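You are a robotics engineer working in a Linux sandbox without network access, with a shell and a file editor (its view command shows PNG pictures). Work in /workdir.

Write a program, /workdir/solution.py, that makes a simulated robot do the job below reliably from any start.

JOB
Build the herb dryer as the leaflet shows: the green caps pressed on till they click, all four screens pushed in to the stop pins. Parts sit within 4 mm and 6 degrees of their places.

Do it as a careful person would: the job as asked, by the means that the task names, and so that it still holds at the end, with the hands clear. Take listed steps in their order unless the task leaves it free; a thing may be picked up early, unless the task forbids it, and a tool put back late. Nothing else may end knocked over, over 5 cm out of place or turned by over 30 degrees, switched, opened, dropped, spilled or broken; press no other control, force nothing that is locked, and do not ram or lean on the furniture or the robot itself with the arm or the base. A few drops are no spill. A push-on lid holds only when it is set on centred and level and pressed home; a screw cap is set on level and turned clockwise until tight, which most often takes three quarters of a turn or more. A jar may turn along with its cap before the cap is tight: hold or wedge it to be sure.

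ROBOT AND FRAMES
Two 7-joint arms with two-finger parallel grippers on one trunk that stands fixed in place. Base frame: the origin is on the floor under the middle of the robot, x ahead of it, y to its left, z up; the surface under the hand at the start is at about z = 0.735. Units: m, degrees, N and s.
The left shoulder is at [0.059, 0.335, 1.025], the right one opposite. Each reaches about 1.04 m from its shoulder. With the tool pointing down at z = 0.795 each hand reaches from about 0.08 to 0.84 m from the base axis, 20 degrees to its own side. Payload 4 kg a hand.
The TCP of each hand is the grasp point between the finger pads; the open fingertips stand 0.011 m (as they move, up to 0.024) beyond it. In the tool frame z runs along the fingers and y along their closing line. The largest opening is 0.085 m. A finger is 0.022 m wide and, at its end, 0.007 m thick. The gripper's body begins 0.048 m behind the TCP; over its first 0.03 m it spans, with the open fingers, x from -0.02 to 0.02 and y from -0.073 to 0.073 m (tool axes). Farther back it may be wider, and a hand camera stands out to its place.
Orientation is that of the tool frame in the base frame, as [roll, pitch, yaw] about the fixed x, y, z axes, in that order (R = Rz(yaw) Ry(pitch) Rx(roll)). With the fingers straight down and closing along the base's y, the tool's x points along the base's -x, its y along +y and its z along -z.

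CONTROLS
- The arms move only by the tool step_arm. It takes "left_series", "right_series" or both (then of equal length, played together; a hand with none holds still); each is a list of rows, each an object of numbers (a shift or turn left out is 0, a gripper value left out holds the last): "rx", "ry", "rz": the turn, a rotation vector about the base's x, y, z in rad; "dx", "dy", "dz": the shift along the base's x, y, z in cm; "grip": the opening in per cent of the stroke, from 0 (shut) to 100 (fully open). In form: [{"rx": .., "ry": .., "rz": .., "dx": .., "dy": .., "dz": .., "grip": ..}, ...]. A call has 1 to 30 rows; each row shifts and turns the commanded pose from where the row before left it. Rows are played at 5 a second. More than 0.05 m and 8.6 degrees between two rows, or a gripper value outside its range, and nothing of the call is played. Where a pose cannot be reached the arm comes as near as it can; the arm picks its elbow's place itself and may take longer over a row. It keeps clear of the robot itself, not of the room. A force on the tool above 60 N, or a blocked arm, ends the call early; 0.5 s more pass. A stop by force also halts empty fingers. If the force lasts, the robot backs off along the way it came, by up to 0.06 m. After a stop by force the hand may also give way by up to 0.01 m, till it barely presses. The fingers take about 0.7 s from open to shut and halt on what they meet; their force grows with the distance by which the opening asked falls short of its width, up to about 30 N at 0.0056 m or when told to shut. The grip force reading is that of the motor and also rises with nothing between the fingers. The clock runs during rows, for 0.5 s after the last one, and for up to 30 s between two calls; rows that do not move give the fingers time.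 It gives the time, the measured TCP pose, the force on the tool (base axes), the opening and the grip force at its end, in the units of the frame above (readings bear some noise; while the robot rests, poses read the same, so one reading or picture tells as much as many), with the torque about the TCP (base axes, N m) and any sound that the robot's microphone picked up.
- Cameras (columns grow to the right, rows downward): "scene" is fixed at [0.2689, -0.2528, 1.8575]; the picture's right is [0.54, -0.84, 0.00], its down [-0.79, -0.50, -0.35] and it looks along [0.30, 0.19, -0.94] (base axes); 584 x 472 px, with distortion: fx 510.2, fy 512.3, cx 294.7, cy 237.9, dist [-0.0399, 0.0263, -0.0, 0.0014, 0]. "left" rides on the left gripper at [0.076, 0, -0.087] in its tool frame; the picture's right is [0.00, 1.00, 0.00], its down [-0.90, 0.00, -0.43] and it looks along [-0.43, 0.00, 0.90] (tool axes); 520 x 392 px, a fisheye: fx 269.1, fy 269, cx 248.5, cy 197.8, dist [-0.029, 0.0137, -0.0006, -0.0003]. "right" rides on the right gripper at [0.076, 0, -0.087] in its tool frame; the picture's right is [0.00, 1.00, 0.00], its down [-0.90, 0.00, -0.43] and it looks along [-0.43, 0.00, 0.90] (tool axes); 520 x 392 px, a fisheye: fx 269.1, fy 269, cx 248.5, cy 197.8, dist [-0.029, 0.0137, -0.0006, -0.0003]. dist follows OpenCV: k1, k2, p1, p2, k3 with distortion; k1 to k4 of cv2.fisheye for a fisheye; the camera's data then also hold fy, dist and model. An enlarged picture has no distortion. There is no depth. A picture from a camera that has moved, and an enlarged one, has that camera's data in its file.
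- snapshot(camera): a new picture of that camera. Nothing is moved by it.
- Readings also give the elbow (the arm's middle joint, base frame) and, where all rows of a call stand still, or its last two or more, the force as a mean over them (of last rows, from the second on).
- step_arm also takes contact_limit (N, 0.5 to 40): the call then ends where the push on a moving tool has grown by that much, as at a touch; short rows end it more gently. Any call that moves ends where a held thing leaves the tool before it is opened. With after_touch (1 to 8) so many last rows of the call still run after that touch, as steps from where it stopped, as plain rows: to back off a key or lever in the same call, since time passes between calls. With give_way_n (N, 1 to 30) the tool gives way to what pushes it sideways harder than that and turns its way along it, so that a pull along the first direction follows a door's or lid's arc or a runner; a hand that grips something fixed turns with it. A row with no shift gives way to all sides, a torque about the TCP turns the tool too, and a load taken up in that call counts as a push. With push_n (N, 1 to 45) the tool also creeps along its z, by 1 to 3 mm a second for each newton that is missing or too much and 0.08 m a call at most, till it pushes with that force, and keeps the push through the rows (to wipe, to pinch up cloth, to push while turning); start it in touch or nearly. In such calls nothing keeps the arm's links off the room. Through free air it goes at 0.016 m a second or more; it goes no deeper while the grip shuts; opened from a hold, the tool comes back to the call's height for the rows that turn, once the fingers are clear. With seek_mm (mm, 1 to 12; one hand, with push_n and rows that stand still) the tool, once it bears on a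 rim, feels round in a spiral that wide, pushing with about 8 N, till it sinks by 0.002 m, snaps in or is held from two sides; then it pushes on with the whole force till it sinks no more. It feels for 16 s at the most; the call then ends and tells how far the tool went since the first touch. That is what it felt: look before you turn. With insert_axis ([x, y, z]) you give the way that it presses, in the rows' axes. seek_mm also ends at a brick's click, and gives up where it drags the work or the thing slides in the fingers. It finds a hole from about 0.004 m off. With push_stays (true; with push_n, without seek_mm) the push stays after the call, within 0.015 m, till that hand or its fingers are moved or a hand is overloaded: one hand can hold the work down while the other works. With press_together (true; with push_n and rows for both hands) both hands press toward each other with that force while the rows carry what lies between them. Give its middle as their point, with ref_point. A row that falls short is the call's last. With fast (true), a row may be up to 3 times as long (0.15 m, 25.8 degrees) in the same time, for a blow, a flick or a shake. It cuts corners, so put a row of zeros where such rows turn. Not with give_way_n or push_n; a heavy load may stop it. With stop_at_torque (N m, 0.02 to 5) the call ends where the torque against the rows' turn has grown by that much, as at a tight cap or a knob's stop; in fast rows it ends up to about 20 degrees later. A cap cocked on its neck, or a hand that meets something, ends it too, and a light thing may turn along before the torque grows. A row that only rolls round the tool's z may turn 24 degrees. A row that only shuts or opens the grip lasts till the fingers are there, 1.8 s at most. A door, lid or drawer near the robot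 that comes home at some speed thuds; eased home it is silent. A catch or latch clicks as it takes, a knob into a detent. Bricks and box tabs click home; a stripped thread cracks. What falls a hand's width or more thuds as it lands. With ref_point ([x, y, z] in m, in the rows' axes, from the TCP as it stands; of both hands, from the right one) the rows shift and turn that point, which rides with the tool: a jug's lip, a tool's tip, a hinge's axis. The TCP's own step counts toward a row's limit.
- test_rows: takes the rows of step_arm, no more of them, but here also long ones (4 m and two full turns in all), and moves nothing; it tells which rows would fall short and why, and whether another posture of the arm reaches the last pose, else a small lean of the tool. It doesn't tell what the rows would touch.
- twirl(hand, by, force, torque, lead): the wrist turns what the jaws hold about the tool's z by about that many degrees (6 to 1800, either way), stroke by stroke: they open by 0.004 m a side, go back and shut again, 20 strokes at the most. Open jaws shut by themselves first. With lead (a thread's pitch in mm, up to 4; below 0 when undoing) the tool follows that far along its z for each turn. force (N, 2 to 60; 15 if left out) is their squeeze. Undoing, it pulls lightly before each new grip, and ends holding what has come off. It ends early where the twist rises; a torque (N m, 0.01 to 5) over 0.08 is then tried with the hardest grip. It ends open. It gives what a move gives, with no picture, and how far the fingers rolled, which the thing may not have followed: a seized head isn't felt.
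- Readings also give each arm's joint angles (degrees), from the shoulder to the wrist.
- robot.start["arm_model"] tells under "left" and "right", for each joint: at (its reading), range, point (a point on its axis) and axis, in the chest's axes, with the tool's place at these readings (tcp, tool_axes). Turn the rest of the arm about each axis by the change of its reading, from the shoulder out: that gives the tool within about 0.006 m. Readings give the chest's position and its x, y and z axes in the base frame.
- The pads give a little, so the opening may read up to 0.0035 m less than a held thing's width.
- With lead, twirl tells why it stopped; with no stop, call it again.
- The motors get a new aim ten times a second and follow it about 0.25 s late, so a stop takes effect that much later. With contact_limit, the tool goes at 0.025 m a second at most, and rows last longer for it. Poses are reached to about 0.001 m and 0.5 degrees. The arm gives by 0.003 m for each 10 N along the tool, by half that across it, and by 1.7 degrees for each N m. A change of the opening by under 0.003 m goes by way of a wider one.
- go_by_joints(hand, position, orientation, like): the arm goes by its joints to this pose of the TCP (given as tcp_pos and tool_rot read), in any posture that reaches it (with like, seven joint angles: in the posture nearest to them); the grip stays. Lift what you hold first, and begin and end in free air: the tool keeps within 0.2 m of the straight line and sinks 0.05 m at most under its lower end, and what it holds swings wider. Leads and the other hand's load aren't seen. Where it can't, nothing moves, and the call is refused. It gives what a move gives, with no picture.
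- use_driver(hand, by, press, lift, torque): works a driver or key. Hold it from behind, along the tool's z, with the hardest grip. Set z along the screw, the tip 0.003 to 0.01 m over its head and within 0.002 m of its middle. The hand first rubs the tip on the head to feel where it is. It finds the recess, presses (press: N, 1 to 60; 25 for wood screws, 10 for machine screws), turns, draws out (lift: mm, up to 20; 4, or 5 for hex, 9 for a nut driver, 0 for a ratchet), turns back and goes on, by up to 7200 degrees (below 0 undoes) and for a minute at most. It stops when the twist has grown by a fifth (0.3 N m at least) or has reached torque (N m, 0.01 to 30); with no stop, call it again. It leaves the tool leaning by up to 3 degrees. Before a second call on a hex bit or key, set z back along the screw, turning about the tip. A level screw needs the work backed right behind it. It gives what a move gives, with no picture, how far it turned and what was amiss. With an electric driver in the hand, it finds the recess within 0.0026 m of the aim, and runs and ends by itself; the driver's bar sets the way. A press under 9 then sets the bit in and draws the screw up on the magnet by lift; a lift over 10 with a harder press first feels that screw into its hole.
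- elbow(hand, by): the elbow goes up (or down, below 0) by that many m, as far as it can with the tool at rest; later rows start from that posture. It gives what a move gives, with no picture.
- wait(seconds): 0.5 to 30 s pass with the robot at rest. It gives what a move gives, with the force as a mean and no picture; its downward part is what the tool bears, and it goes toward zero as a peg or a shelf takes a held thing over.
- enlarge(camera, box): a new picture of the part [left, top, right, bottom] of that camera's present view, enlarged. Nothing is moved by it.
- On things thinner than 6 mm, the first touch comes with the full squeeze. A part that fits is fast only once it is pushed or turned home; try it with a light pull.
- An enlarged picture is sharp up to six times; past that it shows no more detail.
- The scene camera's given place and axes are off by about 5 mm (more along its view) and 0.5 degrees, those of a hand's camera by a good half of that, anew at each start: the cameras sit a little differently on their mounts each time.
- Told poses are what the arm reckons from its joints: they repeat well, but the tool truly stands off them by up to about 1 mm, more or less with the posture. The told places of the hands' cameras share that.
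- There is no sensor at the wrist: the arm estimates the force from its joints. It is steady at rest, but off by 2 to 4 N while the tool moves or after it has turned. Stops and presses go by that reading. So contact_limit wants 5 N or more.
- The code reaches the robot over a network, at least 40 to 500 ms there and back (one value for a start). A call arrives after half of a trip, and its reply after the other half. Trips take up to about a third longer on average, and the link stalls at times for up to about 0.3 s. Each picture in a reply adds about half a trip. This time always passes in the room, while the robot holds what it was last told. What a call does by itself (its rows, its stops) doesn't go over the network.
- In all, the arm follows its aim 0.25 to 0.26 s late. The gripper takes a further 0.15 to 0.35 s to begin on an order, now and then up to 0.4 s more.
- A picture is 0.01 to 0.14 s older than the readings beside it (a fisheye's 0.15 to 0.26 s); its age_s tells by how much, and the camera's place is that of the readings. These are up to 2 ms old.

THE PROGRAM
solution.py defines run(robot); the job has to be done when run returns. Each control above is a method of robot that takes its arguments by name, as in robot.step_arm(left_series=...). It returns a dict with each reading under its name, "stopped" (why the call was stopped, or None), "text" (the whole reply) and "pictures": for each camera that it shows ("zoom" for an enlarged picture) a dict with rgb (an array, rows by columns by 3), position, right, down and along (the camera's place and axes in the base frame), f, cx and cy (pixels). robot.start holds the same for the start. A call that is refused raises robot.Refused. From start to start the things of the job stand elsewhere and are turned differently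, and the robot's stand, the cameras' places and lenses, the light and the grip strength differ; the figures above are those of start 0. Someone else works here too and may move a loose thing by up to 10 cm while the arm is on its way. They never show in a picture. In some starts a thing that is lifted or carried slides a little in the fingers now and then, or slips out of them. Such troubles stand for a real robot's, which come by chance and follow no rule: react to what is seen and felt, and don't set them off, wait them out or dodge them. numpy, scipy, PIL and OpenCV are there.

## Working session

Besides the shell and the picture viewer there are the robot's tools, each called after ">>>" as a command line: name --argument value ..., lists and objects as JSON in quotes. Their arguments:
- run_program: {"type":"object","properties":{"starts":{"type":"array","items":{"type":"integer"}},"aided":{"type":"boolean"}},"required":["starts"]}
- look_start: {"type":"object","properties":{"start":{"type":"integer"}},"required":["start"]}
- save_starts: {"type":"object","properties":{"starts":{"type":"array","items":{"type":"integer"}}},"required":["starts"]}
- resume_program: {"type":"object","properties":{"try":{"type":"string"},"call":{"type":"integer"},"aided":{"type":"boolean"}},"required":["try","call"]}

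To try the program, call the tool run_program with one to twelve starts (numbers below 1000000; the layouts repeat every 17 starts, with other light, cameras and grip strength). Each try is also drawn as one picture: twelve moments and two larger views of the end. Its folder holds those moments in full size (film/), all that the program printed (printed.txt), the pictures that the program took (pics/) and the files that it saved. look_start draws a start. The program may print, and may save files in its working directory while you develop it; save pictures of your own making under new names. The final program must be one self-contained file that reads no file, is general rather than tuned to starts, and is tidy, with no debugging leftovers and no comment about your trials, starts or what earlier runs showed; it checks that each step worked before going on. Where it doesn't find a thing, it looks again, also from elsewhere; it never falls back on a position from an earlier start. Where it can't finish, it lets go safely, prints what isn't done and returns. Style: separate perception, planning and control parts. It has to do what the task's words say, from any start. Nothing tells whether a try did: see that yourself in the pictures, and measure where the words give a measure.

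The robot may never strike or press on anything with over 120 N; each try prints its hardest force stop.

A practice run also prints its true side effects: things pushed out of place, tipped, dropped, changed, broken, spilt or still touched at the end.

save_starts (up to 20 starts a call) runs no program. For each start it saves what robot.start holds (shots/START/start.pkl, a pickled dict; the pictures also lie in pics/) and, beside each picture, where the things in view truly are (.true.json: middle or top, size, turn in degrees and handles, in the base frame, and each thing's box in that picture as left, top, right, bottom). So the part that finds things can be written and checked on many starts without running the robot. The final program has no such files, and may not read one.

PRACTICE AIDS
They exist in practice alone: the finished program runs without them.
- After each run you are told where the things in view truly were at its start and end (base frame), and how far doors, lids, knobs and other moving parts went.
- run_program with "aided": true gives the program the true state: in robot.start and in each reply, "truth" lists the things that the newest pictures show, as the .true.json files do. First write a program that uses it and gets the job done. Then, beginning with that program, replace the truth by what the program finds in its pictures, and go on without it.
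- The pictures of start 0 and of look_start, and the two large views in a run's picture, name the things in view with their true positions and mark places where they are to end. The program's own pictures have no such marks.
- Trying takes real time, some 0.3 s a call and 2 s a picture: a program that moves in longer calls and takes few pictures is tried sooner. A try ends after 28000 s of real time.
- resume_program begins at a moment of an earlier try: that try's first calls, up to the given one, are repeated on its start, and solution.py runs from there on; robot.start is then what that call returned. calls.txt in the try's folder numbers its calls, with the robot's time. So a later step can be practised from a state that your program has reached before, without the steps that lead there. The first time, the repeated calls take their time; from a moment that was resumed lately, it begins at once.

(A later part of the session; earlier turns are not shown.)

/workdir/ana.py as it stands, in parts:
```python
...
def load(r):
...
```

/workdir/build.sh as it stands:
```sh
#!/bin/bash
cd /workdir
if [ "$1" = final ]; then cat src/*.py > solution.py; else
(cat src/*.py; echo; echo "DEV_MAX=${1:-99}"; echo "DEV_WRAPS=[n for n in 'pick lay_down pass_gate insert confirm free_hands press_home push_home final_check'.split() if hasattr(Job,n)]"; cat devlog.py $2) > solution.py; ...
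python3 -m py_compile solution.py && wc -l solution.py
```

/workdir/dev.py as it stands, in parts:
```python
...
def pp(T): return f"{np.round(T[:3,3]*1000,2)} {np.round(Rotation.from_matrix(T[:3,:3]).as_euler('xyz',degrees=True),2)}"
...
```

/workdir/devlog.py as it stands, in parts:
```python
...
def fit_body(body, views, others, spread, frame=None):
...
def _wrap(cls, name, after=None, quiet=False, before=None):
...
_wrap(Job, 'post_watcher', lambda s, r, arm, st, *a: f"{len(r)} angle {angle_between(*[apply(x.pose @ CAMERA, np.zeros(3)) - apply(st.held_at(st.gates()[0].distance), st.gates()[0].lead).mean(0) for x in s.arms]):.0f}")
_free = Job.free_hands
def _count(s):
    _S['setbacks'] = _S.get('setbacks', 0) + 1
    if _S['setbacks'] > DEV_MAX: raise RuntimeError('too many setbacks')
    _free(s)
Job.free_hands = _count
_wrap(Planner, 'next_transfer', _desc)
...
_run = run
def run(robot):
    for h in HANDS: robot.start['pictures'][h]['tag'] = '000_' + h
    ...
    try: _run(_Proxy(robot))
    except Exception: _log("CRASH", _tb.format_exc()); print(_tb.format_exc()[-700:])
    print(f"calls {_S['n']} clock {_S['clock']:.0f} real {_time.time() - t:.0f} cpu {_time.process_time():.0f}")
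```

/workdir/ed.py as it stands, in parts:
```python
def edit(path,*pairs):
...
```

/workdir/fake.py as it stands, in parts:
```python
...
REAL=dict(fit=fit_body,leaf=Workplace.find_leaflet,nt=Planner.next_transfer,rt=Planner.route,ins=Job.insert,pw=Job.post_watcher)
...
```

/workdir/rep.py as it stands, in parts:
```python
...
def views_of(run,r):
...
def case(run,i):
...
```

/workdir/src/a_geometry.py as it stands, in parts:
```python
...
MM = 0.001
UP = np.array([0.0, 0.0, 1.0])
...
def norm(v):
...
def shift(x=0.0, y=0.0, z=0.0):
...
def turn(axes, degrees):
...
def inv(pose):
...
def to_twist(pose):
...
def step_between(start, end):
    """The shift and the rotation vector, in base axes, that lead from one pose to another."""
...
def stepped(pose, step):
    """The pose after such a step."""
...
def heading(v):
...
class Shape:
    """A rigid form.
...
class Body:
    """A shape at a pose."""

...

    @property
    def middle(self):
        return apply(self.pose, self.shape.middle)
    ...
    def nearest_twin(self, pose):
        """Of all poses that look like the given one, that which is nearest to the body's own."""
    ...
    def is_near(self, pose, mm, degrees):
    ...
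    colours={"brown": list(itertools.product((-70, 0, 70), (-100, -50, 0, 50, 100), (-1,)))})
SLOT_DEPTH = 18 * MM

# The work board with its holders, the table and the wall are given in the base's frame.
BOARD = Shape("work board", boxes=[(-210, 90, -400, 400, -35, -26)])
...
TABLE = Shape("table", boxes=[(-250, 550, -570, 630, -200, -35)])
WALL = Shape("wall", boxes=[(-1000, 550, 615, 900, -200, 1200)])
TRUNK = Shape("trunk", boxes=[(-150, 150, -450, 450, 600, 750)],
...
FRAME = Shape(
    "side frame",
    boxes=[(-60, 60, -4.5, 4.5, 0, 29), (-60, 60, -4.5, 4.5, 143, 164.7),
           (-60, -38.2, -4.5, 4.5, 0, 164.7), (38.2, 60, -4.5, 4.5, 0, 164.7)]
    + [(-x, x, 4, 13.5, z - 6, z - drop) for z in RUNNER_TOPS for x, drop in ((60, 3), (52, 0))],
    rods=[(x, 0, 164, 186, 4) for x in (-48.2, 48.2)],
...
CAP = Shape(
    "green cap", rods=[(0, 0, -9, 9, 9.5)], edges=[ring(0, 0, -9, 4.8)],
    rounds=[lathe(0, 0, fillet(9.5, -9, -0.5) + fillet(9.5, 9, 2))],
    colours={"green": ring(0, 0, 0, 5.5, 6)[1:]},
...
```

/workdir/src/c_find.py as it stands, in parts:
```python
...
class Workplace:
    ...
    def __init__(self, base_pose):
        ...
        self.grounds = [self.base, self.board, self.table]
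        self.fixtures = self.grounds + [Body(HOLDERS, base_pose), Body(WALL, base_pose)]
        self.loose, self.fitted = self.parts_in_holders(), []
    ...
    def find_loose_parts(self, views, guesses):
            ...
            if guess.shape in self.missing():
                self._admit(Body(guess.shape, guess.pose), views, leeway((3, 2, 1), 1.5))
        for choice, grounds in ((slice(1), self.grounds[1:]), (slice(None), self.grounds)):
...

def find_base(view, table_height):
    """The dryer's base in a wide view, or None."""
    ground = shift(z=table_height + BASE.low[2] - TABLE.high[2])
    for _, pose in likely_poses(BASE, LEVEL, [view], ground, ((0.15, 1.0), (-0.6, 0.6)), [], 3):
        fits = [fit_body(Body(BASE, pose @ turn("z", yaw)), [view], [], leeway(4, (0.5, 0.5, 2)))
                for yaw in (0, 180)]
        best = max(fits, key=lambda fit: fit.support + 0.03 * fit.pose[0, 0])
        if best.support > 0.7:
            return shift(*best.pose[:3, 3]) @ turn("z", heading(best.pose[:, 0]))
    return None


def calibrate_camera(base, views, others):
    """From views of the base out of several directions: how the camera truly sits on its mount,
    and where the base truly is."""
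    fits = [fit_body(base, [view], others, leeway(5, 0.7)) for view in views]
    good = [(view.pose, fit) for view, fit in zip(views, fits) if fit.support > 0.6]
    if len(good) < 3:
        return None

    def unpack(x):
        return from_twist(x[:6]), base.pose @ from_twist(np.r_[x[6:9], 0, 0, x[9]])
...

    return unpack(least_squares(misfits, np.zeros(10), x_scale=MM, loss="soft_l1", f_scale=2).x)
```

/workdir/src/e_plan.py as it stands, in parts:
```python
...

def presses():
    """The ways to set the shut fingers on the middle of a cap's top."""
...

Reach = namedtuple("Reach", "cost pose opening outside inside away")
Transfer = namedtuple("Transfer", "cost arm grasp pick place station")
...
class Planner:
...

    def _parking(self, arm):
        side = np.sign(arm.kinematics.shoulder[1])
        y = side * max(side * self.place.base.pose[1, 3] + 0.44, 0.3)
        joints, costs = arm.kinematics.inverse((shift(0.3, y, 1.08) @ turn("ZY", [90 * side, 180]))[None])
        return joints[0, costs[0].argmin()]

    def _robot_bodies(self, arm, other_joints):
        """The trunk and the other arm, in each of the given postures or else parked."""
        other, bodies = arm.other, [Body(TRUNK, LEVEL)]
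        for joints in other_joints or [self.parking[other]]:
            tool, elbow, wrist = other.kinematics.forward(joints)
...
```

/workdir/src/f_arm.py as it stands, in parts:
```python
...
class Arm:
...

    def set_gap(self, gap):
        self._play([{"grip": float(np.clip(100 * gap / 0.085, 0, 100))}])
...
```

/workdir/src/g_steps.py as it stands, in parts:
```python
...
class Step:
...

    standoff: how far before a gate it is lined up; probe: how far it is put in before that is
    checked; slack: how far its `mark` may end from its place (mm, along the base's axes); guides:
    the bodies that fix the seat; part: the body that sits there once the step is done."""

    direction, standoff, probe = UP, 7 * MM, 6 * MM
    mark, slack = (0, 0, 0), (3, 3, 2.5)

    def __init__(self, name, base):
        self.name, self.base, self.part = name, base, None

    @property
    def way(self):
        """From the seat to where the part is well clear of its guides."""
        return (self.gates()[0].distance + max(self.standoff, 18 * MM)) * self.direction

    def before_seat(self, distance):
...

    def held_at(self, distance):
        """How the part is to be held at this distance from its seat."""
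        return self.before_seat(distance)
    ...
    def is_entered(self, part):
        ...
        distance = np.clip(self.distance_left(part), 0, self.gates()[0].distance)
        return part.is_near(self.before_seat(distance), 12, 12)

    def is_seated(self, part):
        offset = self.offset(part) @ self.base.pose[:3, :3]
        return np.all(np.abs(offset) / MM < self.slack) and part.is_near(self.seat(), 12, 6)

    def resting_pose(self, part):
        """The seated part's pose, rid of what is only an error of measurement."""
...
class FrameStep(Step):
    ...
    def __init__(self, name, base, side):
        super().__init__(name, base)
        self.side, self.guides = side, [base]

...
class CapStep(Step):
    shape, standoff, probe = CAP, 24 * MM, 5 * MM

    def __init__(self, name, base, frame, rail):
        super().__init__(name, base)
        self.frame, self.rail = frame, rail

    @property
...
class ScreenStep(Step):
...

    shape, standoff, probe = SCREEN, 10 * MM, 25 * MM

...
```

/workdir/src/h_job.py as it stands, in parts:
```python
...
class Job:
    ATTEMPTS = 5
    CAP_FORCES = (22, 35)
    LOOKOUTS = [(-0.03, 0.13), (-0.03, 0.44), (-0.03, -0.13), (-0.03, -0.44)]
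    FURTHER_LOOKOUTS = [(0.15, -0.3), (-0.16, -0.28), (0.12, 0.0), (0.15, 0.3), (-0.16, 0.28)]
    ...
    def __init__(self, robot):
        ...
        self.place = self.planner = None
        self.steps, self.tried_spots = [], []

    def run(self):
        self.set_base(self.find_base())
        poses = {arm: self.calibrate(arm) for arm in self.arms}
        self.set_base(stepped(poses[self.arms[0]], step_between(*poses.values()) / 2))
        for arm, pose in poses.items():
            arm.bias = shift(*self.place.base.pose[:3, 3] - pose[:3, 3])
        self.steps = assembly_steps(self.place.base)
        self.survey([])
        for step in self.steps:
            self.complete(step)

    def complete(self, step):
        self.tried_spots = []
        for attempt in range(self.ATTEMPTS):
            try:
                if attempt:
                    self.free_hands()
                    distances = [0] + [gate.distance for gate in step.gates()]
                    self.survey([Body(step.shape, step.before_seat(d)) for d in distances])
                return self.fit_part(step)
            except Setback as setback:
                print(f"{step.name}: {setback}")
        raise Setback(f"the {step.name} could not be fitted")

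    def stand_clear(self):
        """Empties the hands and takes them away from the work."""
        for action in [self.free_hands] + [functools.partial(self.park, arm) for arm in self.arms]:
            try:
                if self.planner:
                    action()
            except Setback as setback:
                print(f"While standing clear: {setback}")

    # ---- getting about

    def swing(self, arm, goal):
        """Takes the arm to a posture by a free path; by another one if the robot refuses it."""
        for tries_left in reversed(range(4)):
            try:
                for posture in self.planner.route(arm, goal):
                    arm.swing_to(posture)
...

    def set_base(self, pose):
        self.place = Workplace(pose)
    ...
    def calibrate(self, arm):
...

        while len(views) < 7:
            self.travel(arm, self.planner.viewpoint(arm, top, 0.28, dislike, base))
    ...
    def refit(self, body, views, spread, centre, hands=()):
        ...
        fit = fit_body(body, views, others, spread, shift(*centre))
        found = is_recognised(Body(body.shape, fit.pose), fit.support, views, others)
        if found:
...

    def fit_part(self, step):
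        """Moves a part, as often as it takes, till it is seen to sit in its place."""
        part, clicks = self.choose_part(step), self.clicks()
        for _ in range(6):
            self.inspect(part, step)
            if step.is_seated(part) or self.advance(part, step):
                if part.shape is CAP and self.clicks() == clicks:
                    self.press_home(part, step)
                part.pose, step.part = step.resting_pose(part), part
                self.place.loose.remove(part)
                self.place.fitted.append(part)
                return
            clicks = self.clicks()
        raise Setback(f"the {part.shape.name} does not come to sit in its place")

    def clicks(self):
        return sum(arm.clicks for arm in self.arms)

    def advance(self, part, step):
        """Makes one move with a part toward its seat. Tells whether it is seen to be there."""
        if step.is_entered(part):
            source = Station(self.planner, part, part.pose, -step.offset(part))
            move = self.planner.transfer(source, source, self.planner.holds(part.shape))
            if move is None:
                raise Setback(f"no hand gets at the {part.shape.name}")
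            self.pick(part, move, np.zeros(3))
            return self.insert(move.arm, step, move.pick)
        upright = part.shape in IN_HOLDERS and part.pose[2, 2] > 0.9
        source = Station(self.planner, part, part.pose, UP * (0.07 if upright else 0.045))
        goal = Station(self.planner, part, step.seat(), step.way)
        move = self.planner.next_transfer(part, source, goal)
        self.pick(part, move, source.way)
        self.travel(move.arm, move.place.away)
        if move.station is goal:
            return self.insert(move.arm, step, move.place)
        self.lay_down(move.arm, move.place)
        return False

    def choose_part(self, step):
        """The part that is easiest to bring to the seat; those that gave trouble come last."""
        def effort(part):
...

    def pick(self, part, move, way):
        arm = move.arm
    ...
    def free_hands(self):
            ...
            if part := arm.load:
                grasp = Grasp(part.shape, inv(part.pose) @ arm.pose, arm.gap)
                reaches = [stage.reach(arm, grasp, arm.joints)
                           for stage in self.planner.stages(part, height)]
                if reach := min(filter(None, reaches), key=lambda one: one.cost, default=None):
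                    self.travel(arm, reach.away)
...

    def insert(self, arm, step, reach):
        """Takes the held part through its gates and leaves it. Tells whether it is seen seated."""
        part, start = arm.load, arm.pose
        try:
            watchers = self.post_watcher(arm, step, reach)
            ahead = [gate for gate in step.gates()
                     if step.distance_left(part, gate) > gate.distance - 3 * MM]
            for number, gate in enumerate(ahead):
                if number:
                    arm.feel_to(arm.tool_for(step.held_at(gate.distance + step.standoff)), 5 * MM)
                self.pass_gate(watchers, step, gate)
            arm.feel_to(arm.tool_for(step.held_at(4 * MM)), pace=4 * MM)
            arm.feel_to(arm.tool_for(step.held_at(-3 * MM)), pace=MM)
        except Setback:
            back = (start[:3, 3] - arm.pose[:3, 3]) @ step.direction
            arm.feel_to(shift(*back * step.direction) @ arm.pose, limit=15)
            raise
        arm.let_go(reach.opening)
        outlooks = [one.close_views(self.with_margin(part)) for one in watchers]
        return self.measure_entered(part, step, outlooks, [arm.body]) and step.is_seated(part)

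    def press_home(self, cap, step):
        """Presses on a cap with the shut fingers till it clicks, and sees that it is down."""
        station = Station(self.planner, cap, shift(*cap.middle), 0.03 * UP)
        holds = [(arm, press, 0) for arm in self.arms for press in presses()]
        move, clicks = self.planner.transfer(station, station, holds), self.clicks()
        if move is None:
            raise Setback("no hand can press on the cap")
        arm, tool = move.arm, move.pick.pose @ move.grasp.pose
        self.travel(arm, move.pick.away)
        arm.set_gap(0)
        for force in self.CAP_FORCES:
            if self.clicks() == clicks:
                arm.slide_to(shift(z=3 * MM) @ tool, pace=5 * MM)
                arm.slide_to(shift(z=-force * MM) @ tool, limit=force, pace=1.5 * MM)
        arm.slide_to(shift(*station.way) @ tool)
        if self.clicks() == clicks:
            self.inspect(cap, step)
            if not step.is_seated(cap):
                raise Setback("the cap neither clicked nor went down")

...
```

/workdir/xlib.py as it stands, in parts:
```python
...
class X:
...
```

```bash
cd /workdir && cat ed.py && python3 - <<'E'
from ed import edit
edit('src/c_find.py',
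"""                self._admit(Body(guess.shape, guess.pose), views, leeway((3, 2, 1), 1.5))""",
"""                self._admit(guess, views, leeway((3, 2, 1), 1.5))""",
("def find_base(view, table_height):","    def unpack(x):"),
'''def find_base(view, table_height):
    """The dryer's base in a wide view, or None."""
    ground = shift(z=table_height + BASE.low[2] - TABLE.high[2])
    spread = leeway((3, 3, 1), (0.3, 0.3, 1.5))
    for _, pose in likely_poses(BASE, LEVEL, [view], ground, ((0.15, 1.0), (-0.6, 0.6)), [], 3):
        fits = [fit_body(Body(BASE, pose @ turn("z", yaw)), [view], [], spread) for yaw in (0, 180)]
        best = max(fits, key=lambda fit: fit.support + 0.05 * fit.pose[0, 0])
        if best.support > 0.7:
            return shift(*best.pose[:3, 3]) @ turn("z", heading(best.pose[:, 0]))
    return None


def calibrate_camera(base, views, others):
    """From views of the base out of several directions: how the camera truly sits on its mount,
    and where the base truly is. None if too few of the views agree on that."""
    base = Body(BASE, fit_body(base, views, others, leeway(7, (0.001, 0.001, 1.5))).pose)
    fits = [fit_body(base, [view], others, leeway(3, 0.5)) for view in views]
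    good = [(view.pose, fit) for view, fit in zip(views, fits) if fit.support > 0.75]

    def unpack(x):''',
"""    return unpack(least_squares(misfits, np.zeros(10), x_scale=MM, loss="soft_l1", f_scale=2).x)""",
"""    solution = least_squares(misfits, np.zeros(10), x_scale=MM, loss="soft_l1", f_scale=2)
    solution = least_squares(misfits, solution.x, x_scale=MM, loss="cauchy", f_scale=4)
    plausible, *agreeing = np.abs(solution.fun).reshape(-1, 6).max(1) < 5
    return unpack(solution.x) if plausible and sum(agreeing) >= min(4, 9 - len(views)) else None""")
E
grep -n "def unpack" -B3 -A3 src/c_find.py
cat > t14.py <<'E'
from rep import *
import dev
real=dev.least_squares
def ls(*a,**k):
    r=real(*a,**k); ls.fun=np.abs(r.fun).reshape(-1,6).max(1).round(1); return r
dev.least_squares=ls
for run in sys.argv[1:]:
    F=fits(run);groups={}
    for i,r in F.items():
        if r['shape']=='base' and 0<r['call']<50 and len(r['views'])==1: groups.setdefault(r['call'],[]).append(i)
    for c,ids in groups.items():
        V=[views_of(run,F[i])[0] for i in ids];O=case(run,ids[0])[3]
        res=calibrate_camera(Body(BASE,F[ids[0]]['pose']),V,O)
        print(run,c,len(V),ls.fun,res and (np.round(to_twist(res[0])*1000,1),pp(res[1])))
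E
python3 t14.py 010_start2 010_start0 010_start8 009_start12
```

```text
def edit(path,*pairs):
    s=open(path).read()
    for a,b in zip(pairs[::2],pairs[1::2]):
        if isinstance(a,tuple):
            i=s.index(a[0]);j=s.index(a[1],i) if a[1] else len(s);s=s[:i]+b+s[j:]
        else:
            assert s.count(a)==1,(path,s.count(a),a);s=s.replace(a,b)
    open(path,'w').write(s)
279-    fits = [fit_body(base, [view], others, leeway(3, 0.5)) for view in views]
280-    good = [(view.pose, fit) for view, fit in zip(views, fits) if fit.support > 0.75]
281-
282:    def unpack(x):    def unpack(x):
283-        return from_twist(x[:6]), base.pose @ from_twist(np.r_[x[6:9], 0, 0, x[9]])
284-
285-    def misfits(x):Traceback (most recent call last):
  File "/workdir/t14.py", line 1, in <module>
    from rep import *
  File "/workdir/rep.py", line 2, in <module>
    from dev import *
  File "/workdir/dev.py", line 3, in <module>
    for f in sorted(glob.glob('/workdir/src/*.py')): exec(compile(open(f).read(),f,'exec'))
                                                          ~~~~~~~^^^^^^^^^^^^^^^^^^^^^^^^^
  File "/workdir/src/c_find.py", line 282
    def unpack(x):    def unpack(x):
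                      ^^^
SyntaxError: invalid syntax
```

```bash
cd /workdir && sed -i 's/    def unpack(x):    def unpack(x):/    def unpack(x):/' src/c_find.py && python3 - <<'E'
from ed import edit
edit('src/c_find.py',"""    solution = least_squares(misfits, solution.x, x_scale=MM, loss="cauchy", f_scale=4)
""","","sum(agreeing) >= min(4, 9 - len(views))","sum(agreeing) >= 4")
E
python3 t14.py 010_start2 010_start0 010_start8 009_start12
```

```text
010_start2 18 4 [1.1 0.4 6.1 4.  1.5] None
010_start2 38 4 [1.3 0.6 1.5 0.9 2. ] (array([ 3.8, -2.4,  3.6,  4.5, -3.6,  3.9]), '[671.8   15.72 769.56] [ 0.   -0.   -0.25]')
010_start2 42 5 [1.2 1.8 0.9 1.1 2.5 1.6] (array([ 3.3, -2.8,  3.5,  2.9, -1.3,  1.2]), '[671.77  15.74 769.53] [ 0.   -0.   -0.05]')
010_start0 18 4 [0.6 0.8 1.2 1.1 1.2] (array([-1.6,  1.7, -0.7,  0.6,  0.9,  2.7]), '[621.84 -83.84 769.81] [-0.    0.    0.15]')
010_start0 38 4 [1.  1.7 1.8 1.5 0.7] (array([ 0.9,  2.6,  2.5,  7.1, -1.9,  1.3]), '[619.62 -83.45 769.  ] [-0.   -0.   -0.08]')
010_start8 17 4 [1.6 0.6 1.1 0.8 1.6] (array([ 1.3,  1. ,  4.8,  1.5, -2.7,  1.1]), '[ 520.94 -134.57  769.48] [ 0.   -0.    0.11]')
010_start8 35 4 [0.8 2.2 1.6 1.9 2.7] (array([-0.5,  2.5,  1.7, -4.7,  1.3,  2.5]), '[ 520.06 -134.06  770.42] [ 0.   -0.   -0.19]')
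009_start12 15 4 [2.  1.2 1.5 1.7 2.6] (array([ 1.3, -6.1, -1.2, -2.9,  0.2, -1.1]), '[570.75  15.94 768.61] [-0.    0.   -0.08]')
009_start12 29 4 [1.5 2.1 1.  1.3 3.2] (array([ 0.4, -1. , -4.4,  2.7, -3.2, -4.2]), '[570.47  14.65 769.68] [-0.   -0.   -0.15]')
```

```bash
cd /workdir && python3 - <<'E'
from ed import edit
edit('src/e_plan.py',
("def presses():","Reach = namedtuple"),"",
("    def _parking(self, arm):","    def _robot_bodies"),
'''    def _parking(self, arm):
        """A posture beside the work that keeps well off the wall."""
        side = np.sign(arm.kinematics.shoulder[1])
        y = side * max(side * self.place.base.pose[1, 3] + 0.44, 0.3)
        tools = np.array([shift(x, y, 1.08) @ turn("ZY", [90 * side, 180]) for x in (0.3, 0.34)])
        joints, costs = arm.kinematics.inverse(tools)
        joints = joints.reshape(-1, 7)
        return joints[np.argmin(costs.ravel() - 400 * self.room(arm, joints, [arm.other.joints]))]

''')
edit('src/a_geometry.py',
'WALL = Shape("wall", boxes=[(-1000, 550, 615, 900, -200, 1200)])',
'WALLS = Shape("walls", boxes=[(-1000, 550, 615, 900, -200, 1200), (540, 800, -900, 900, -200, 1200)])',
"the table and the wall are given","the table and the walls are given")
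edit('src/c_find.py',"Body(WALL, base_pose)","Body(WALLS, base_pose)")
edit('src/g_steps.py',
("    standoff: how far before","    @property\n    def way"),
'''    standoff: how far before a gate it is lined up; probe: how far it is put in before that is
    checked; push: how far beyond the seat the yielding arm then aims; slack: how far its `mark` may
    end from its place (mm, along the base's axes); side: -1 on the right, 1 on the left; guides:
    the bodies that fix the seat; part: the body that sits there once the step is done; misfits:
    those that would not hold there."""

    direction, standoff, probe, push = UP, 7 * MM, 6 * MM, 3 * MM
    mark, slack = (0, 0, 0), (3, 3, 2.5)

    def __init__(self, name, base, side=0):
        self.name, self.base, self.side = name, base, side
        self.part, self.misfits = None, []
        self.setbacks, self.tried_spots = 0, []

''',
'''        super().__init__(name, base)
        self.side, self.guides = side, [base]''','''        super().__init__(name, base, side)
        self.guides = [base]''',
'''    shape, standoff, probe = CAP, 24 * MM, 5 * MM

    def __init__(self, name, base, frame, rail):
        super().__init__(name, base)
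        self.frame, self.rail = frame, rail
''','''    """A cap looks the same whether it has snapped on or only lies on its dowel."""

    shape, standoff, probe = CAP, 24 * MM, 5 * MM

    def __init__(self, name, base, frame, rail):
        super().__init__(name, base, frame.side)
        self.frame, self.rail, self.snapped = frame, rail, False

    def is_seated(self, part):
        return self.snapped and super().is_seated(part)
''',
'''        super().__init__(name, base)
        self.rail, self.side = rail, side''','''        super().__init__(name, base, side)
        self.rail = rail''',
"shape, standoff, probe = SCREEN, 10 * MM, 25 * MM","shape, standoff, probe, push, slack = SCREEN, 10 * MM, 25 * MM, 2 * MM, (4, 3.5, 3)",
'''        return part.is_near(self.before_seat(distance), 12, 12)''',
'''        return part.shape is self.shape and part.is_near(self.before_seat(distance), 12, 12)''',
'''    def held_at(self, distance):
        return shift(z=(3 if''','''    def is_seated(self, part):
        return super().is_seated(part) and self.distance_left(part) < 2 * MM

    def held_at(self, distance):
        return shift(z=(3 if''')
edit('src/h_job.py',
"    CAP_FORCES = (22, 35)\n","",
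"        self.steps, self.tried_spots = [], []","        self.steps = []",
("    def run(self):","    def stand_clear"),
'''    def run(self):
        self.get_bearings()
        self.steps = assembly_steps(self.place.base)
        self.assemble(survey_first=True)
        self.check_assembly()
        self.assemble(survey_first=False)

    def assemble(self, survey_first):
        """Works through the open steps. After a setback it looks over the whole table again."""
        while steps := self.open_steps():
            step = max(steps, key=lambda step: any(map(step.is_entered, self.place.loose)))
            try:
                if survey_first:
                    self.free_hands()
                    self.survey([Body(one.shape, one.before_seat(distance)) for one in steps
                                 for distance in [0] + [gate.distance for gate in one.gates()]])
                    survey_first = False
                else:
                    self.fit_part(step)
            except Setback as setback:
                print(f"{step.name}: {setback}")
                step.setbacks, survey_first = step.setbacks + 1, True
                if step.setbacks >= self.ATTEMPTS:
                    raise Setback(f"the {step.name} could not be fitted") from None

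    def open_steps(self):
        """The steps that may be done now: the next one, or those of all caps that are still off."""
        steps = [step for step in self.steps if step.part is None]
        return [step for step in steps if step is steps[0] or step.shape is steps[0].shape is CAP]

    def check_assembly(self):
        """Looks over the finished dryer and reopens the steps whose parts seem to have moved."""
        views, dryer = [], Body(DRYER, self.place.base.pose)
        for _ in range(3):
            views = self.look_closely(dryer, dryer.surface, views, np.array([-1, 0, 0.8]), 30)
        self.place.line_up([[view] for view in views], [self.place.base], dryer.middle, [])
        seen = [Body(step.shape, step.part.pose) for step in self.steps]
        moved = [step for step, part in zip(self.steps, seen)
                 if not (self.refit(part, views, leeway(2, 1), part.middle) and step.is_seated(part))]
        for step in moved:
            self.place.fitted.remove(step.part)
            self.place.loose.append(step.part)
            step.part = None

''',
'''    def set_base(self, pose):''','''    def get_bearings(self):
        """Finds the base, calibrates both cameras on it and makes the arms agree on its place."""
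        self.set_base(self.find_base())
        poses = []
        for arm in self.arms:
            poses.append(self.calibrate(arm))
            self.set_base(stepped(poses[0], step_between(poses[0], poses[-1]) / 2))
        for arm, pose in zip(self.arms, poses):
            arm.bias = shift(*self.place.base.pose[:3, 3] - pose[:3, 3])

    def set_base(self, pose):''',
"while len(views) < 7:","while len(views) < 10:",
'''        found = is_recognised(Body(body.shape, fit.pose), fit.support, views, others)''',
'''        found = (fit.support > 0.75
                 or is_recognised(Body(body.shape, fit.pose), fit.support, views, others))''',
("    def fit_part(self, step):","    def pick(self"),
'''    def fit_part(self, step):
        """Moves a part, as often as it takes, till it is known to sit in a place of its kind."""
        part = self.choose_part(step)
        for _ in range(6):
            self.inspect(part, step)
            if step.is_seated(part):
                self.accept(part, step)
            else:
                self.advance(part, step)
            if part in self.place.fitted + step.misfits:
                return
        raise Setback(f"the {part.shape.name} does not come to sit in its place")

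    def accept(self, part, step):
        part.pose, step.part = step.resting_pose(part), part
        self.place.loose.remove(part)
        self.place.fitted.append(part)

    def advance(self, part, step):
        """Makes one move with a part: to its seat, or to where a better grasp can take it."""
        if step.is_entered(part):
            goal = Station(self.planner, part, part.pose, -step.offset(part))
            move = self.planner.transfer(goal, goal, self.planner.holds(part.shape))
            if move is None:
                raise Setback(f"no hand gets at the {part.shape.name}")
            self.pick(part, move, np.zeros(3))
        else:
            upright = part.shape in IN_HOLDERS and part.pose[2, 2] > 0.9
            source = Station(self.planner, part, part.pose, UP * (0.07 if upright else 0.045))
            goal = Station(self.planner, part, step.seat(), step.way)
            move = self.planner.next_transfer(part, source, goal)
            self.pick(part, move, source.way)
            self.travel(move.arm, move.place.away)
        if move.station is not goal:
            self.lay_down(move.arm, move.place)
        elif part.shape is CAP:
            self.leave_cap(move.arm, step, move.place)
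        else:
            self.leave_part(move.arm, step, move.place)

    def choose_part(self, step):
        """The part that is easiest to bring to the seat, from the seat's own side if possible."""
        def effort(part):
            needed = step_between(part.pose, part.nearest_twin(step.seat()))
            tries = sum(norm(spot - part.middle) < 15 * MM for spot in step.tried_spots)
            return (not step.is_entered(part), norm(needed[:3]) + 0.2 * norm(needed[3:])
                    + 0.15 * tries + 0.35 * np.sign(step.side * needed[1]))

        parts = [part for part in self.place.loose
                 if part.shape is step.shape and part not in step.misfits]
        if not parts:
            step.misfits.clear()
            raise Setback(f"no {step.shape.name} that fits is in sight")
        part = min(parts, key=effort)
        step.tried_spots.append(part.middle)
        return part

''',
'''                grasp = Grasp(part.shape, inv(part.pose) @ arm.pose, arm.gap)
                reaches = [stage.reach(arm, grasp, arm.joints)
                           for stage in self.planner.stages(part, height)]
''','''                grasp = arm.grasp()
                reaches = [stage.reach(arm, grasp, arm.joints)
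                           for stage in self.planner.stages(part, height)]
''',
("    def insert(self, arm, step, reach):","def run(robot)"),
'''    def insert(self, arm, step, reach):
        """Takes the held part through its gates to the seat. Gives the arms that watch it."""
        start = arm.pose
        try:
            watchers = self.post_watcher(arm, step, reach)
            ahead = [gate for gate in step.gates()
                     if step.distance_left(arm.load, gate) > gate.distance - 3 * MM]
            for number, gate in enumerate(ahead):
                if number:
                    arm.feel_to(arm.tool_for(step.held_at(gate.distance + step.standoff)), 5 * MM)
                self.pass_gate(watchers, step, gate)
            arm.feel_to(arm.tool_for(step.held_at(4 * MM)), pace=4 * MM)
            arm.feel_to(arm.tool_for(step.held_at(-step.push)), pace=MM)
        except Setback:
            back = (start[:3, 3] - arm.pose[:3, 3]) @ step.direction
            arm.feel_to(shift(*back * step.direction) @ arm.pose, limit=15)
            raise
        return watchers

    def leave_part(self, arm, step, reach):
        part, watchers = arm.load, self.insert(arm, step, reach)
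        arm.let_go(reach.opening)
        outlooks = [one.close_views(self.with_margin(part)) for one in watchers]
        if self.measure_entered(part, step, outlooks, [arm.body]) and step.is_seated(part):
            self.accept(part, step)

    def leave_cap(self, arm, step, reach):
        """A cap does not snap onto every dowel, so it is tried on one after the other."""
        cap = arm.load
        while not self.snap_on(arm, step, reach):
            step.misfits.append(cap)
            arm.slide_to(arm.tool_for(shift(*step.way) @ step.seat()), pace=5 * MM)
            others = [(one, Station(self.planner, cap, one.seat(), one.way)
                       .reach(arm, arm.grasp(), arm.joints))
                      for one in self.open_steps() if cap not in one.misfits]
            step, reach = min(((one, reach) for one, reach in others if reach),
                              key=lambda entry: norm(entry[0].offset(cap)), default=(None, None))
            if step is None:
                return self.free_hands()
        step.snapped = True
        arm.let_go(reach.opening)
        self.accept(cap, step)

    def snap_on(self, arm, step, reach):
        """Presses the held cap onto a dowel. Tells whether it clicked or else is fast, so that
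        the frame comes along on a light pull."""
        clicks, frame = self.clicks(), step.frame.part
        watchers = self.insert(arm, step, reach)
        for pulls_left in (2, 1, 0):
            if self.clicks() == clicks:
                arm.slide_to(arm.tool_for(step.held_at(-9 * MM)), limit=16, pace=1.5 * MM)
            if self.clicks() > clicks or not pulls_left:
                return True
            arm.slide_to(shift(z=7 * MM) @ arm.pose, pace=3 * MM)
            views = sum((one.close_views(frame.surface) for one in watchers), [])
            low, high = (fit_body(Body(FRAME, shift(z=rise) @ frame.pose), views,
                                  [arm.body, *self.place.bodies(frame)], leeway(1, 0.5)).support
                         for rise in (0, 6 * MM))
            if low > high - 0.05:
                return False

    def clicks(self):
        return sum(arm.clicks for arm in self.arms)


''')
edit('src/f_arm.py','''    def set_gap(self''','''    def grasp(self):
        return Grasp(self.load.shape, inv(self.load.pose) @ self.pose, self.gap)

    def set_gap(self''')
edit('src/a_geometry.py','''SLOT_DEPTH = 18 * MM
''','''SLOT_DEPTH = 18 * MM
DRYER = Shape("whole dryer", boxes=[(-80, 78, -110, 110, 0, 180)])
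''')
edit('devlog.py',"press_home","press_home") if 'press_home' in open('devlog.py').read() else None
E
sed -i "s/press_home push_home final_check/check_assembly/" build.sh; cat >> /tmp/x <<'E'
E
python3 - <<'E'
from ed import edit
edit('/workdir/devlog.py',"_free = Job.free_hands\n","_wrap(Job, 'snap_on', lambda s, r, arm, st, *a: f'{st.name} {r}')\n_free = Job.survey\n",
"def _count(s):","def _count(s, g):","_S.get('setbacks', 0) + 1","_S.get('setbacks', -1) + 1","    _free(s)\nJob.free_hands = _count","    _free(s, g)\nJob.survey = _count",
"print(_tb.format_exc()[-700:])","print(_tb.format_exc()[-100:])")
E
cat fake.py par.sh
```

```text
"""kinematic dry run of the job with perfect perception: python3 fake.py starts..."""
from dev import *
import sys,dev,traceback
class Fake:
    class Refused(Exception): pass
    def __init__(s,n):
        s.start=start(n);s.clock=0;s.pics=0;s.swings=0
        s.K={h:Kinematics(s.start['arm_model'][h],np.array(s.start['chest position'])) for h in HANDS}
        s.q={h:np.array(s.start[h+'_joint angles']) for h in HANDS};s.gap={h:0.085 for h in HANDS};s.width=0
    def reply(s):
        r={'stopped':None,'text':'click','clock':s.clock}
        for h in HANDS:
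            T=s.K[h].forward(s.q[h])[0]
            r.update({h+'_tcp_pos':T[:3,3],h+'_tool_rot':Rotation.from_matrix(T[:3,:3]).as_euler('xyz',degrees=True),h+'_joint angles':s.q[h],h+'_finger_gap':s.gap[h],h+'_contact_force':[0,0,0]})
        return r
    def wait(s,seconds): s.clock+=seconds+0.3;return s.reply()
    def go_by_joints(s,hand,position,orientation,like):
        s.swings+=1;s.clock+=np.abs(s.q[hand]-like).max()/20+1.2;s.q[hand]=np.array(like);return s.reply()
    def step_arm(s,left_series=None,right_series=None,**kw):
        h='left' if left_series else 'right';s.clock+=0.8
        for r in left_series or right_series:
            s.clock+=0.2
            if 'grip' in r: s.gap[h]=max(r['grip']*0.00085,s.width if r['grip']==0 else 0);continue
            if not r: continue
            T=stepped(s.K[h].forward(s.q[h])[0],np.array([r[k] for k in('dx','dy','dz','rx','ry','rz')])/[100,100,100,1,1,1])
            for it in range(2):
                F=s.K[h].forward(s.q[h]+0.01*np.eye(8,7))[0];J=np.c_[F[:7,:3,3]-F[7,:3,3],Rotation.from_matrix(F[:7,:3,:3]@F[7,:3,:3].T).as_rotvec()].T/0.01
                s.q[h]=s.q[h]+np.linalg.pinv(J)@step_between(F[7],T)
        return s.reply()
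    def snapshot(s,camera): s.pics+=1;return {'text':'','pictures':{camera:s.pic(camera)}}
    def enlarge(s,camera,box): s.pics+=1;return {'text':'','pictures':{'zoom':s.pic(camera)}}
    def pic(s,h):
        C=s.K[h].forward(s.q[h])[0]@CAMERA
        return dict(s.start['pictures'][h],position=C[:3,3],right=C[:3,0],down=C[:3,1],along=C[:3,2])
def describe(part,m):
    a=m.pick.pose@m.grasp.pose;b=m.place.pose@m.grasp.pose
    t=lambda T:f"{angle_between(T[:3,2],-UP):.0f}{'^' if T[2,0]>0.05 else 'v' if T[2,0]<-0.05 else ''}"
    return f"{part.shape.name.split()[-1][:3]}:{m.arm.hand[0]}{t(a)}>{t(b)},{m.grasp.span:.0f},c{m.cost:.0f}"
def dry(n,edit=None,only=None):
    Bs=truth(n);robot=Fake(n);out=[];t0=time.time()
    if edit: edit(Bs)
    try: leaf=pickle.load(open(f'/tmp/leaf{n}.pkl','rb'))
    except Exception:
        w=Workplace(Bs[0].pose);dev.fit_body=REAL['fit'];REAL['leaf'](w,start_views(n));leaf=w.leaflet and w.leaflet.pose;pickle.dump(leaf,open(f'/tmp/leaf{n}.pkl','wb'))
    if leaf is None: out.append('NOLEAF')
    dev.find_base=lambda *a:Bs[0].pose
    dev.calibrate_camera=lambda *a:(LEVEL,Bs[0].pose)
    dev.fit_body=lambda b,*a,**k:Fit(b.pose,1.0,np.eye(6)*1e9)
    dev.colour_match=dev.mouth_evidence=lambda *a:1.0
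    Workplace.measure_loose=lambda *a:True
    def ins(s,arm,step,reach): p=arm.load;REAL['ins'](s,arm,step,reach);p.pose=step.seat();return True
    def pw(s,arm,step,reach):
        w=REAL['pw'](s,arm,step,reach);c=np.vstack([step.surroundings(g,0.006) for g in step.gates()]);e=[(a.pose@CAMERA)[:3,3] for a in w]
        hid=np.any([b.hides(c,e[-1]) for b in s.place.bodies(arm.load)+[arm.body]],axis=0).mean()
        out[-1]+=f"|{angle_between(e[0]-c.mean(0),e[-1]-c.mean(0)):.0f}"+(f"h{hid:.1f}" if hid>0.25 else '');return w
    Job.post_watcher=pw
    Job.insert=ins
    def fl(w,v): w.leaflet=None if leaf is None else Body(LEAFLET,leaf)
    def fp(w,v,g): w.loose=[b for b in Bs[1:] if b not in w.fitted]
    Workplace.find_leaflet=fl;Workplace.find_loose_parts=fp
    def nt(s,part,src,goal):
        t=time.time();m=REAL['nt'](s,part,src,goal);robot.width=m.grasp.width
        out.append(describe(part,m)+('' if m.station is goal else '*')+(f'({time.time()-t:.0f}s)' if time.time()-t>6 else ''));return m
    def rt(s,arm,goal):
        t=time.time()
        try: r=REAL['rt'](s,arm,goal)
        except Setback:
            o=[arm.other.joints];ends=np.array([arm.joints,goal])
            out.append(f"\n  ROUTE {arm.hand} load {arm.load and arm.load.shape.name} room {s.room(arm,ends,o)} armroom {s.arm_room(arm,ends,o)} {ends.round().tolist()} {[pp(T) for T in arm.kinematics.forward(ends)[0]]}\n");raise
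        if time.time()-t>15: out.append(f'[route {len(r)} {time.time()-t:.0f}s]')
        return r
    Planner.next_transfer=nt;Job.ATTEMPTS=1;Planner.route=rt
    dev.print=lambda *a:out.append(' '.join(map(str,a))) if len(a)==1 and not a[0].startswith('Stopped because the r') and 'could not be fitted' not in a[0] else None
    try: run(robot)
    except Exception: traceback.print_exc()
    print(n,f'clock {robot.clock:.0f} pics {robot.pics} swings {robot.swings} cpu {time.time()-t0:.0f}',*out,flush=True)
REAL=dict(fit=fit_body,leaf=Workplace.find_leaflet,nt=Planner.next_transfer,rt=Planner.route,ins=Job.insert,pw=Job.post_watcher)
if __name__=='__main__':
    for n in sys.argv[1:]: dry(int(n))
#!/bin/bash
export OMP_NUM_THREADS=1 OPENBLAS_NUM_THREADS=1 PYTHONWARNINGS=ignore
s=$1; shift; printf "%s\n" "$@" | xargs -P2 -n1 python3 $s
```

```bash
cd /workdir && python3 - <<'E'
from ed import edit
edit('src/h_job.py','''                return self.free_hands()
''','''                return self.free_hands()
            self.travel(arm, reach.away)
''')
edit('fake.py',"    def ins(s,arm,step,reach): p=arm.load;REAL['ins'](s,arm,step,reach);p.pose=step.seat();return True\n",
'''    kinds=dict(zip(sorted([b for b in Bs if b.shape is CAP],key=lambda b:b.pose[1,3]),(1,-1,1,-1)))
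    def ins(s,arm,step,reach):
        p=arm.load;w=REAL['ins'](s,arm,step,reach);arm.slide_to(arm.tool_for(step.seat()))
        if p.shape is CAP and kinds[p]*step.side*step.rail.x>0: arm.clicks+=1
        return w
''',"Job.ATTEMPTS=1;","Job.ATTEMPTS=2;")
E
./build.sh 3; (timeout 570 ./par.sh fake.py 8 2 1 9 2>&1 | cut -c1-900)
```

```text
2273 solution.py
2 clock 1147 pics 227 swings 225 cpu 143 fra:r15v>15v,29,c6|68 fra:l15v>15v,29,c6|59 rai:l30v>30v,15,c12|107 rai:l30>0,16,c13|79 cap:r15v>15v,12,c9|34 cap:l15v>15v,12,c8|109 cap:r15v>15v,12,c6|42 cap:l15v>15v,12,c7|36 pin:r30v>30v,8,c11|59 pin:l30v>30v,8,c11|59 scr:l30v>30v,18,c9|79 scr:r45^>45^,19,c9|74 scr:l30^>30^,18,c7|72 scr:r30^>30^,18,c10|72 The herb dryer is built.
8 clock 1269 pics 238 swings 246 cpu 256 fra:r1>0,26,c5|79 fra:l15v>15v,29,c5|77 rai:r0>0,17,c8|68 rai:l0>0,17,c13|67 cap:r15v>15v,12,c10|34 cap:r15v>15v,12,c9(14s)|69h0.6 cap:r15>0,16,c4*(14s) [route 3 20s] cap:r15v>75^,12,c10|82 cap:l15v>15v,12,c7(8s)|81 pin:r15v>15v,9,c9|82 pin:l30v>30v,8,c10(28s)|74 scr:l30v>30v,18,c10 [route 4 20s]|79 scr:r15^>15^,17,c12|85h0.5 scr:r15^>15^,19,c9|85h0.5 scr:r15v>15v,19,c5*(15s) scr:l45^>45^,19,c8|74 The herb dryer is built.
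1 clock 1192 pics 236 swings 231 cpu 128 fra:r1>0,26,c5|81 fra:l1>0,26,c4|94 rai:l15v>15v,16,c10|94 rai:l15v>15v,17,c5|81 cap:r15v>15v,9,c9|34 cap:l15v>15v,11,c9|104|81 cap:l15v>15v,12,c8|79 cap:r30v>30v,9,c9|82 pin:r30v>30v,8,c11|65 pin:l30v>30v,8,c10|59 scr:l30v>30v,18,c9|79 scr:r45^>45^,19,c9|74 scr:r30^>30^,18,c7|72 scr:l30^>30^,18,c8|72 The herb dryer is built.
9 clock 1186 pics 227 swings 237 cpu 183 fra:r1>0,26,c4|81 fra:l1>0,26,c4|94 rai:l15v>15v,17,c6|94 rai:l15v>15v,17,c6|52 cap:r15v>15v,12,c9|81 cap:l0>0,12,c8|48 cap:r0>0,12,c6|48 cap:l15v>15v,12,c6|109 pin:r30v>30v,8,c10(11s)|76 pin:l15^>15^,9,c9|71 scr:r30v>30v,18,c11 [route 4 24s]|79 scr:l15^>15^,17,c10|85h0.5 scr:l15^>15^,19,c7|70 scr:l30^>30^,18,c10|72 The herb dryer is built.
```

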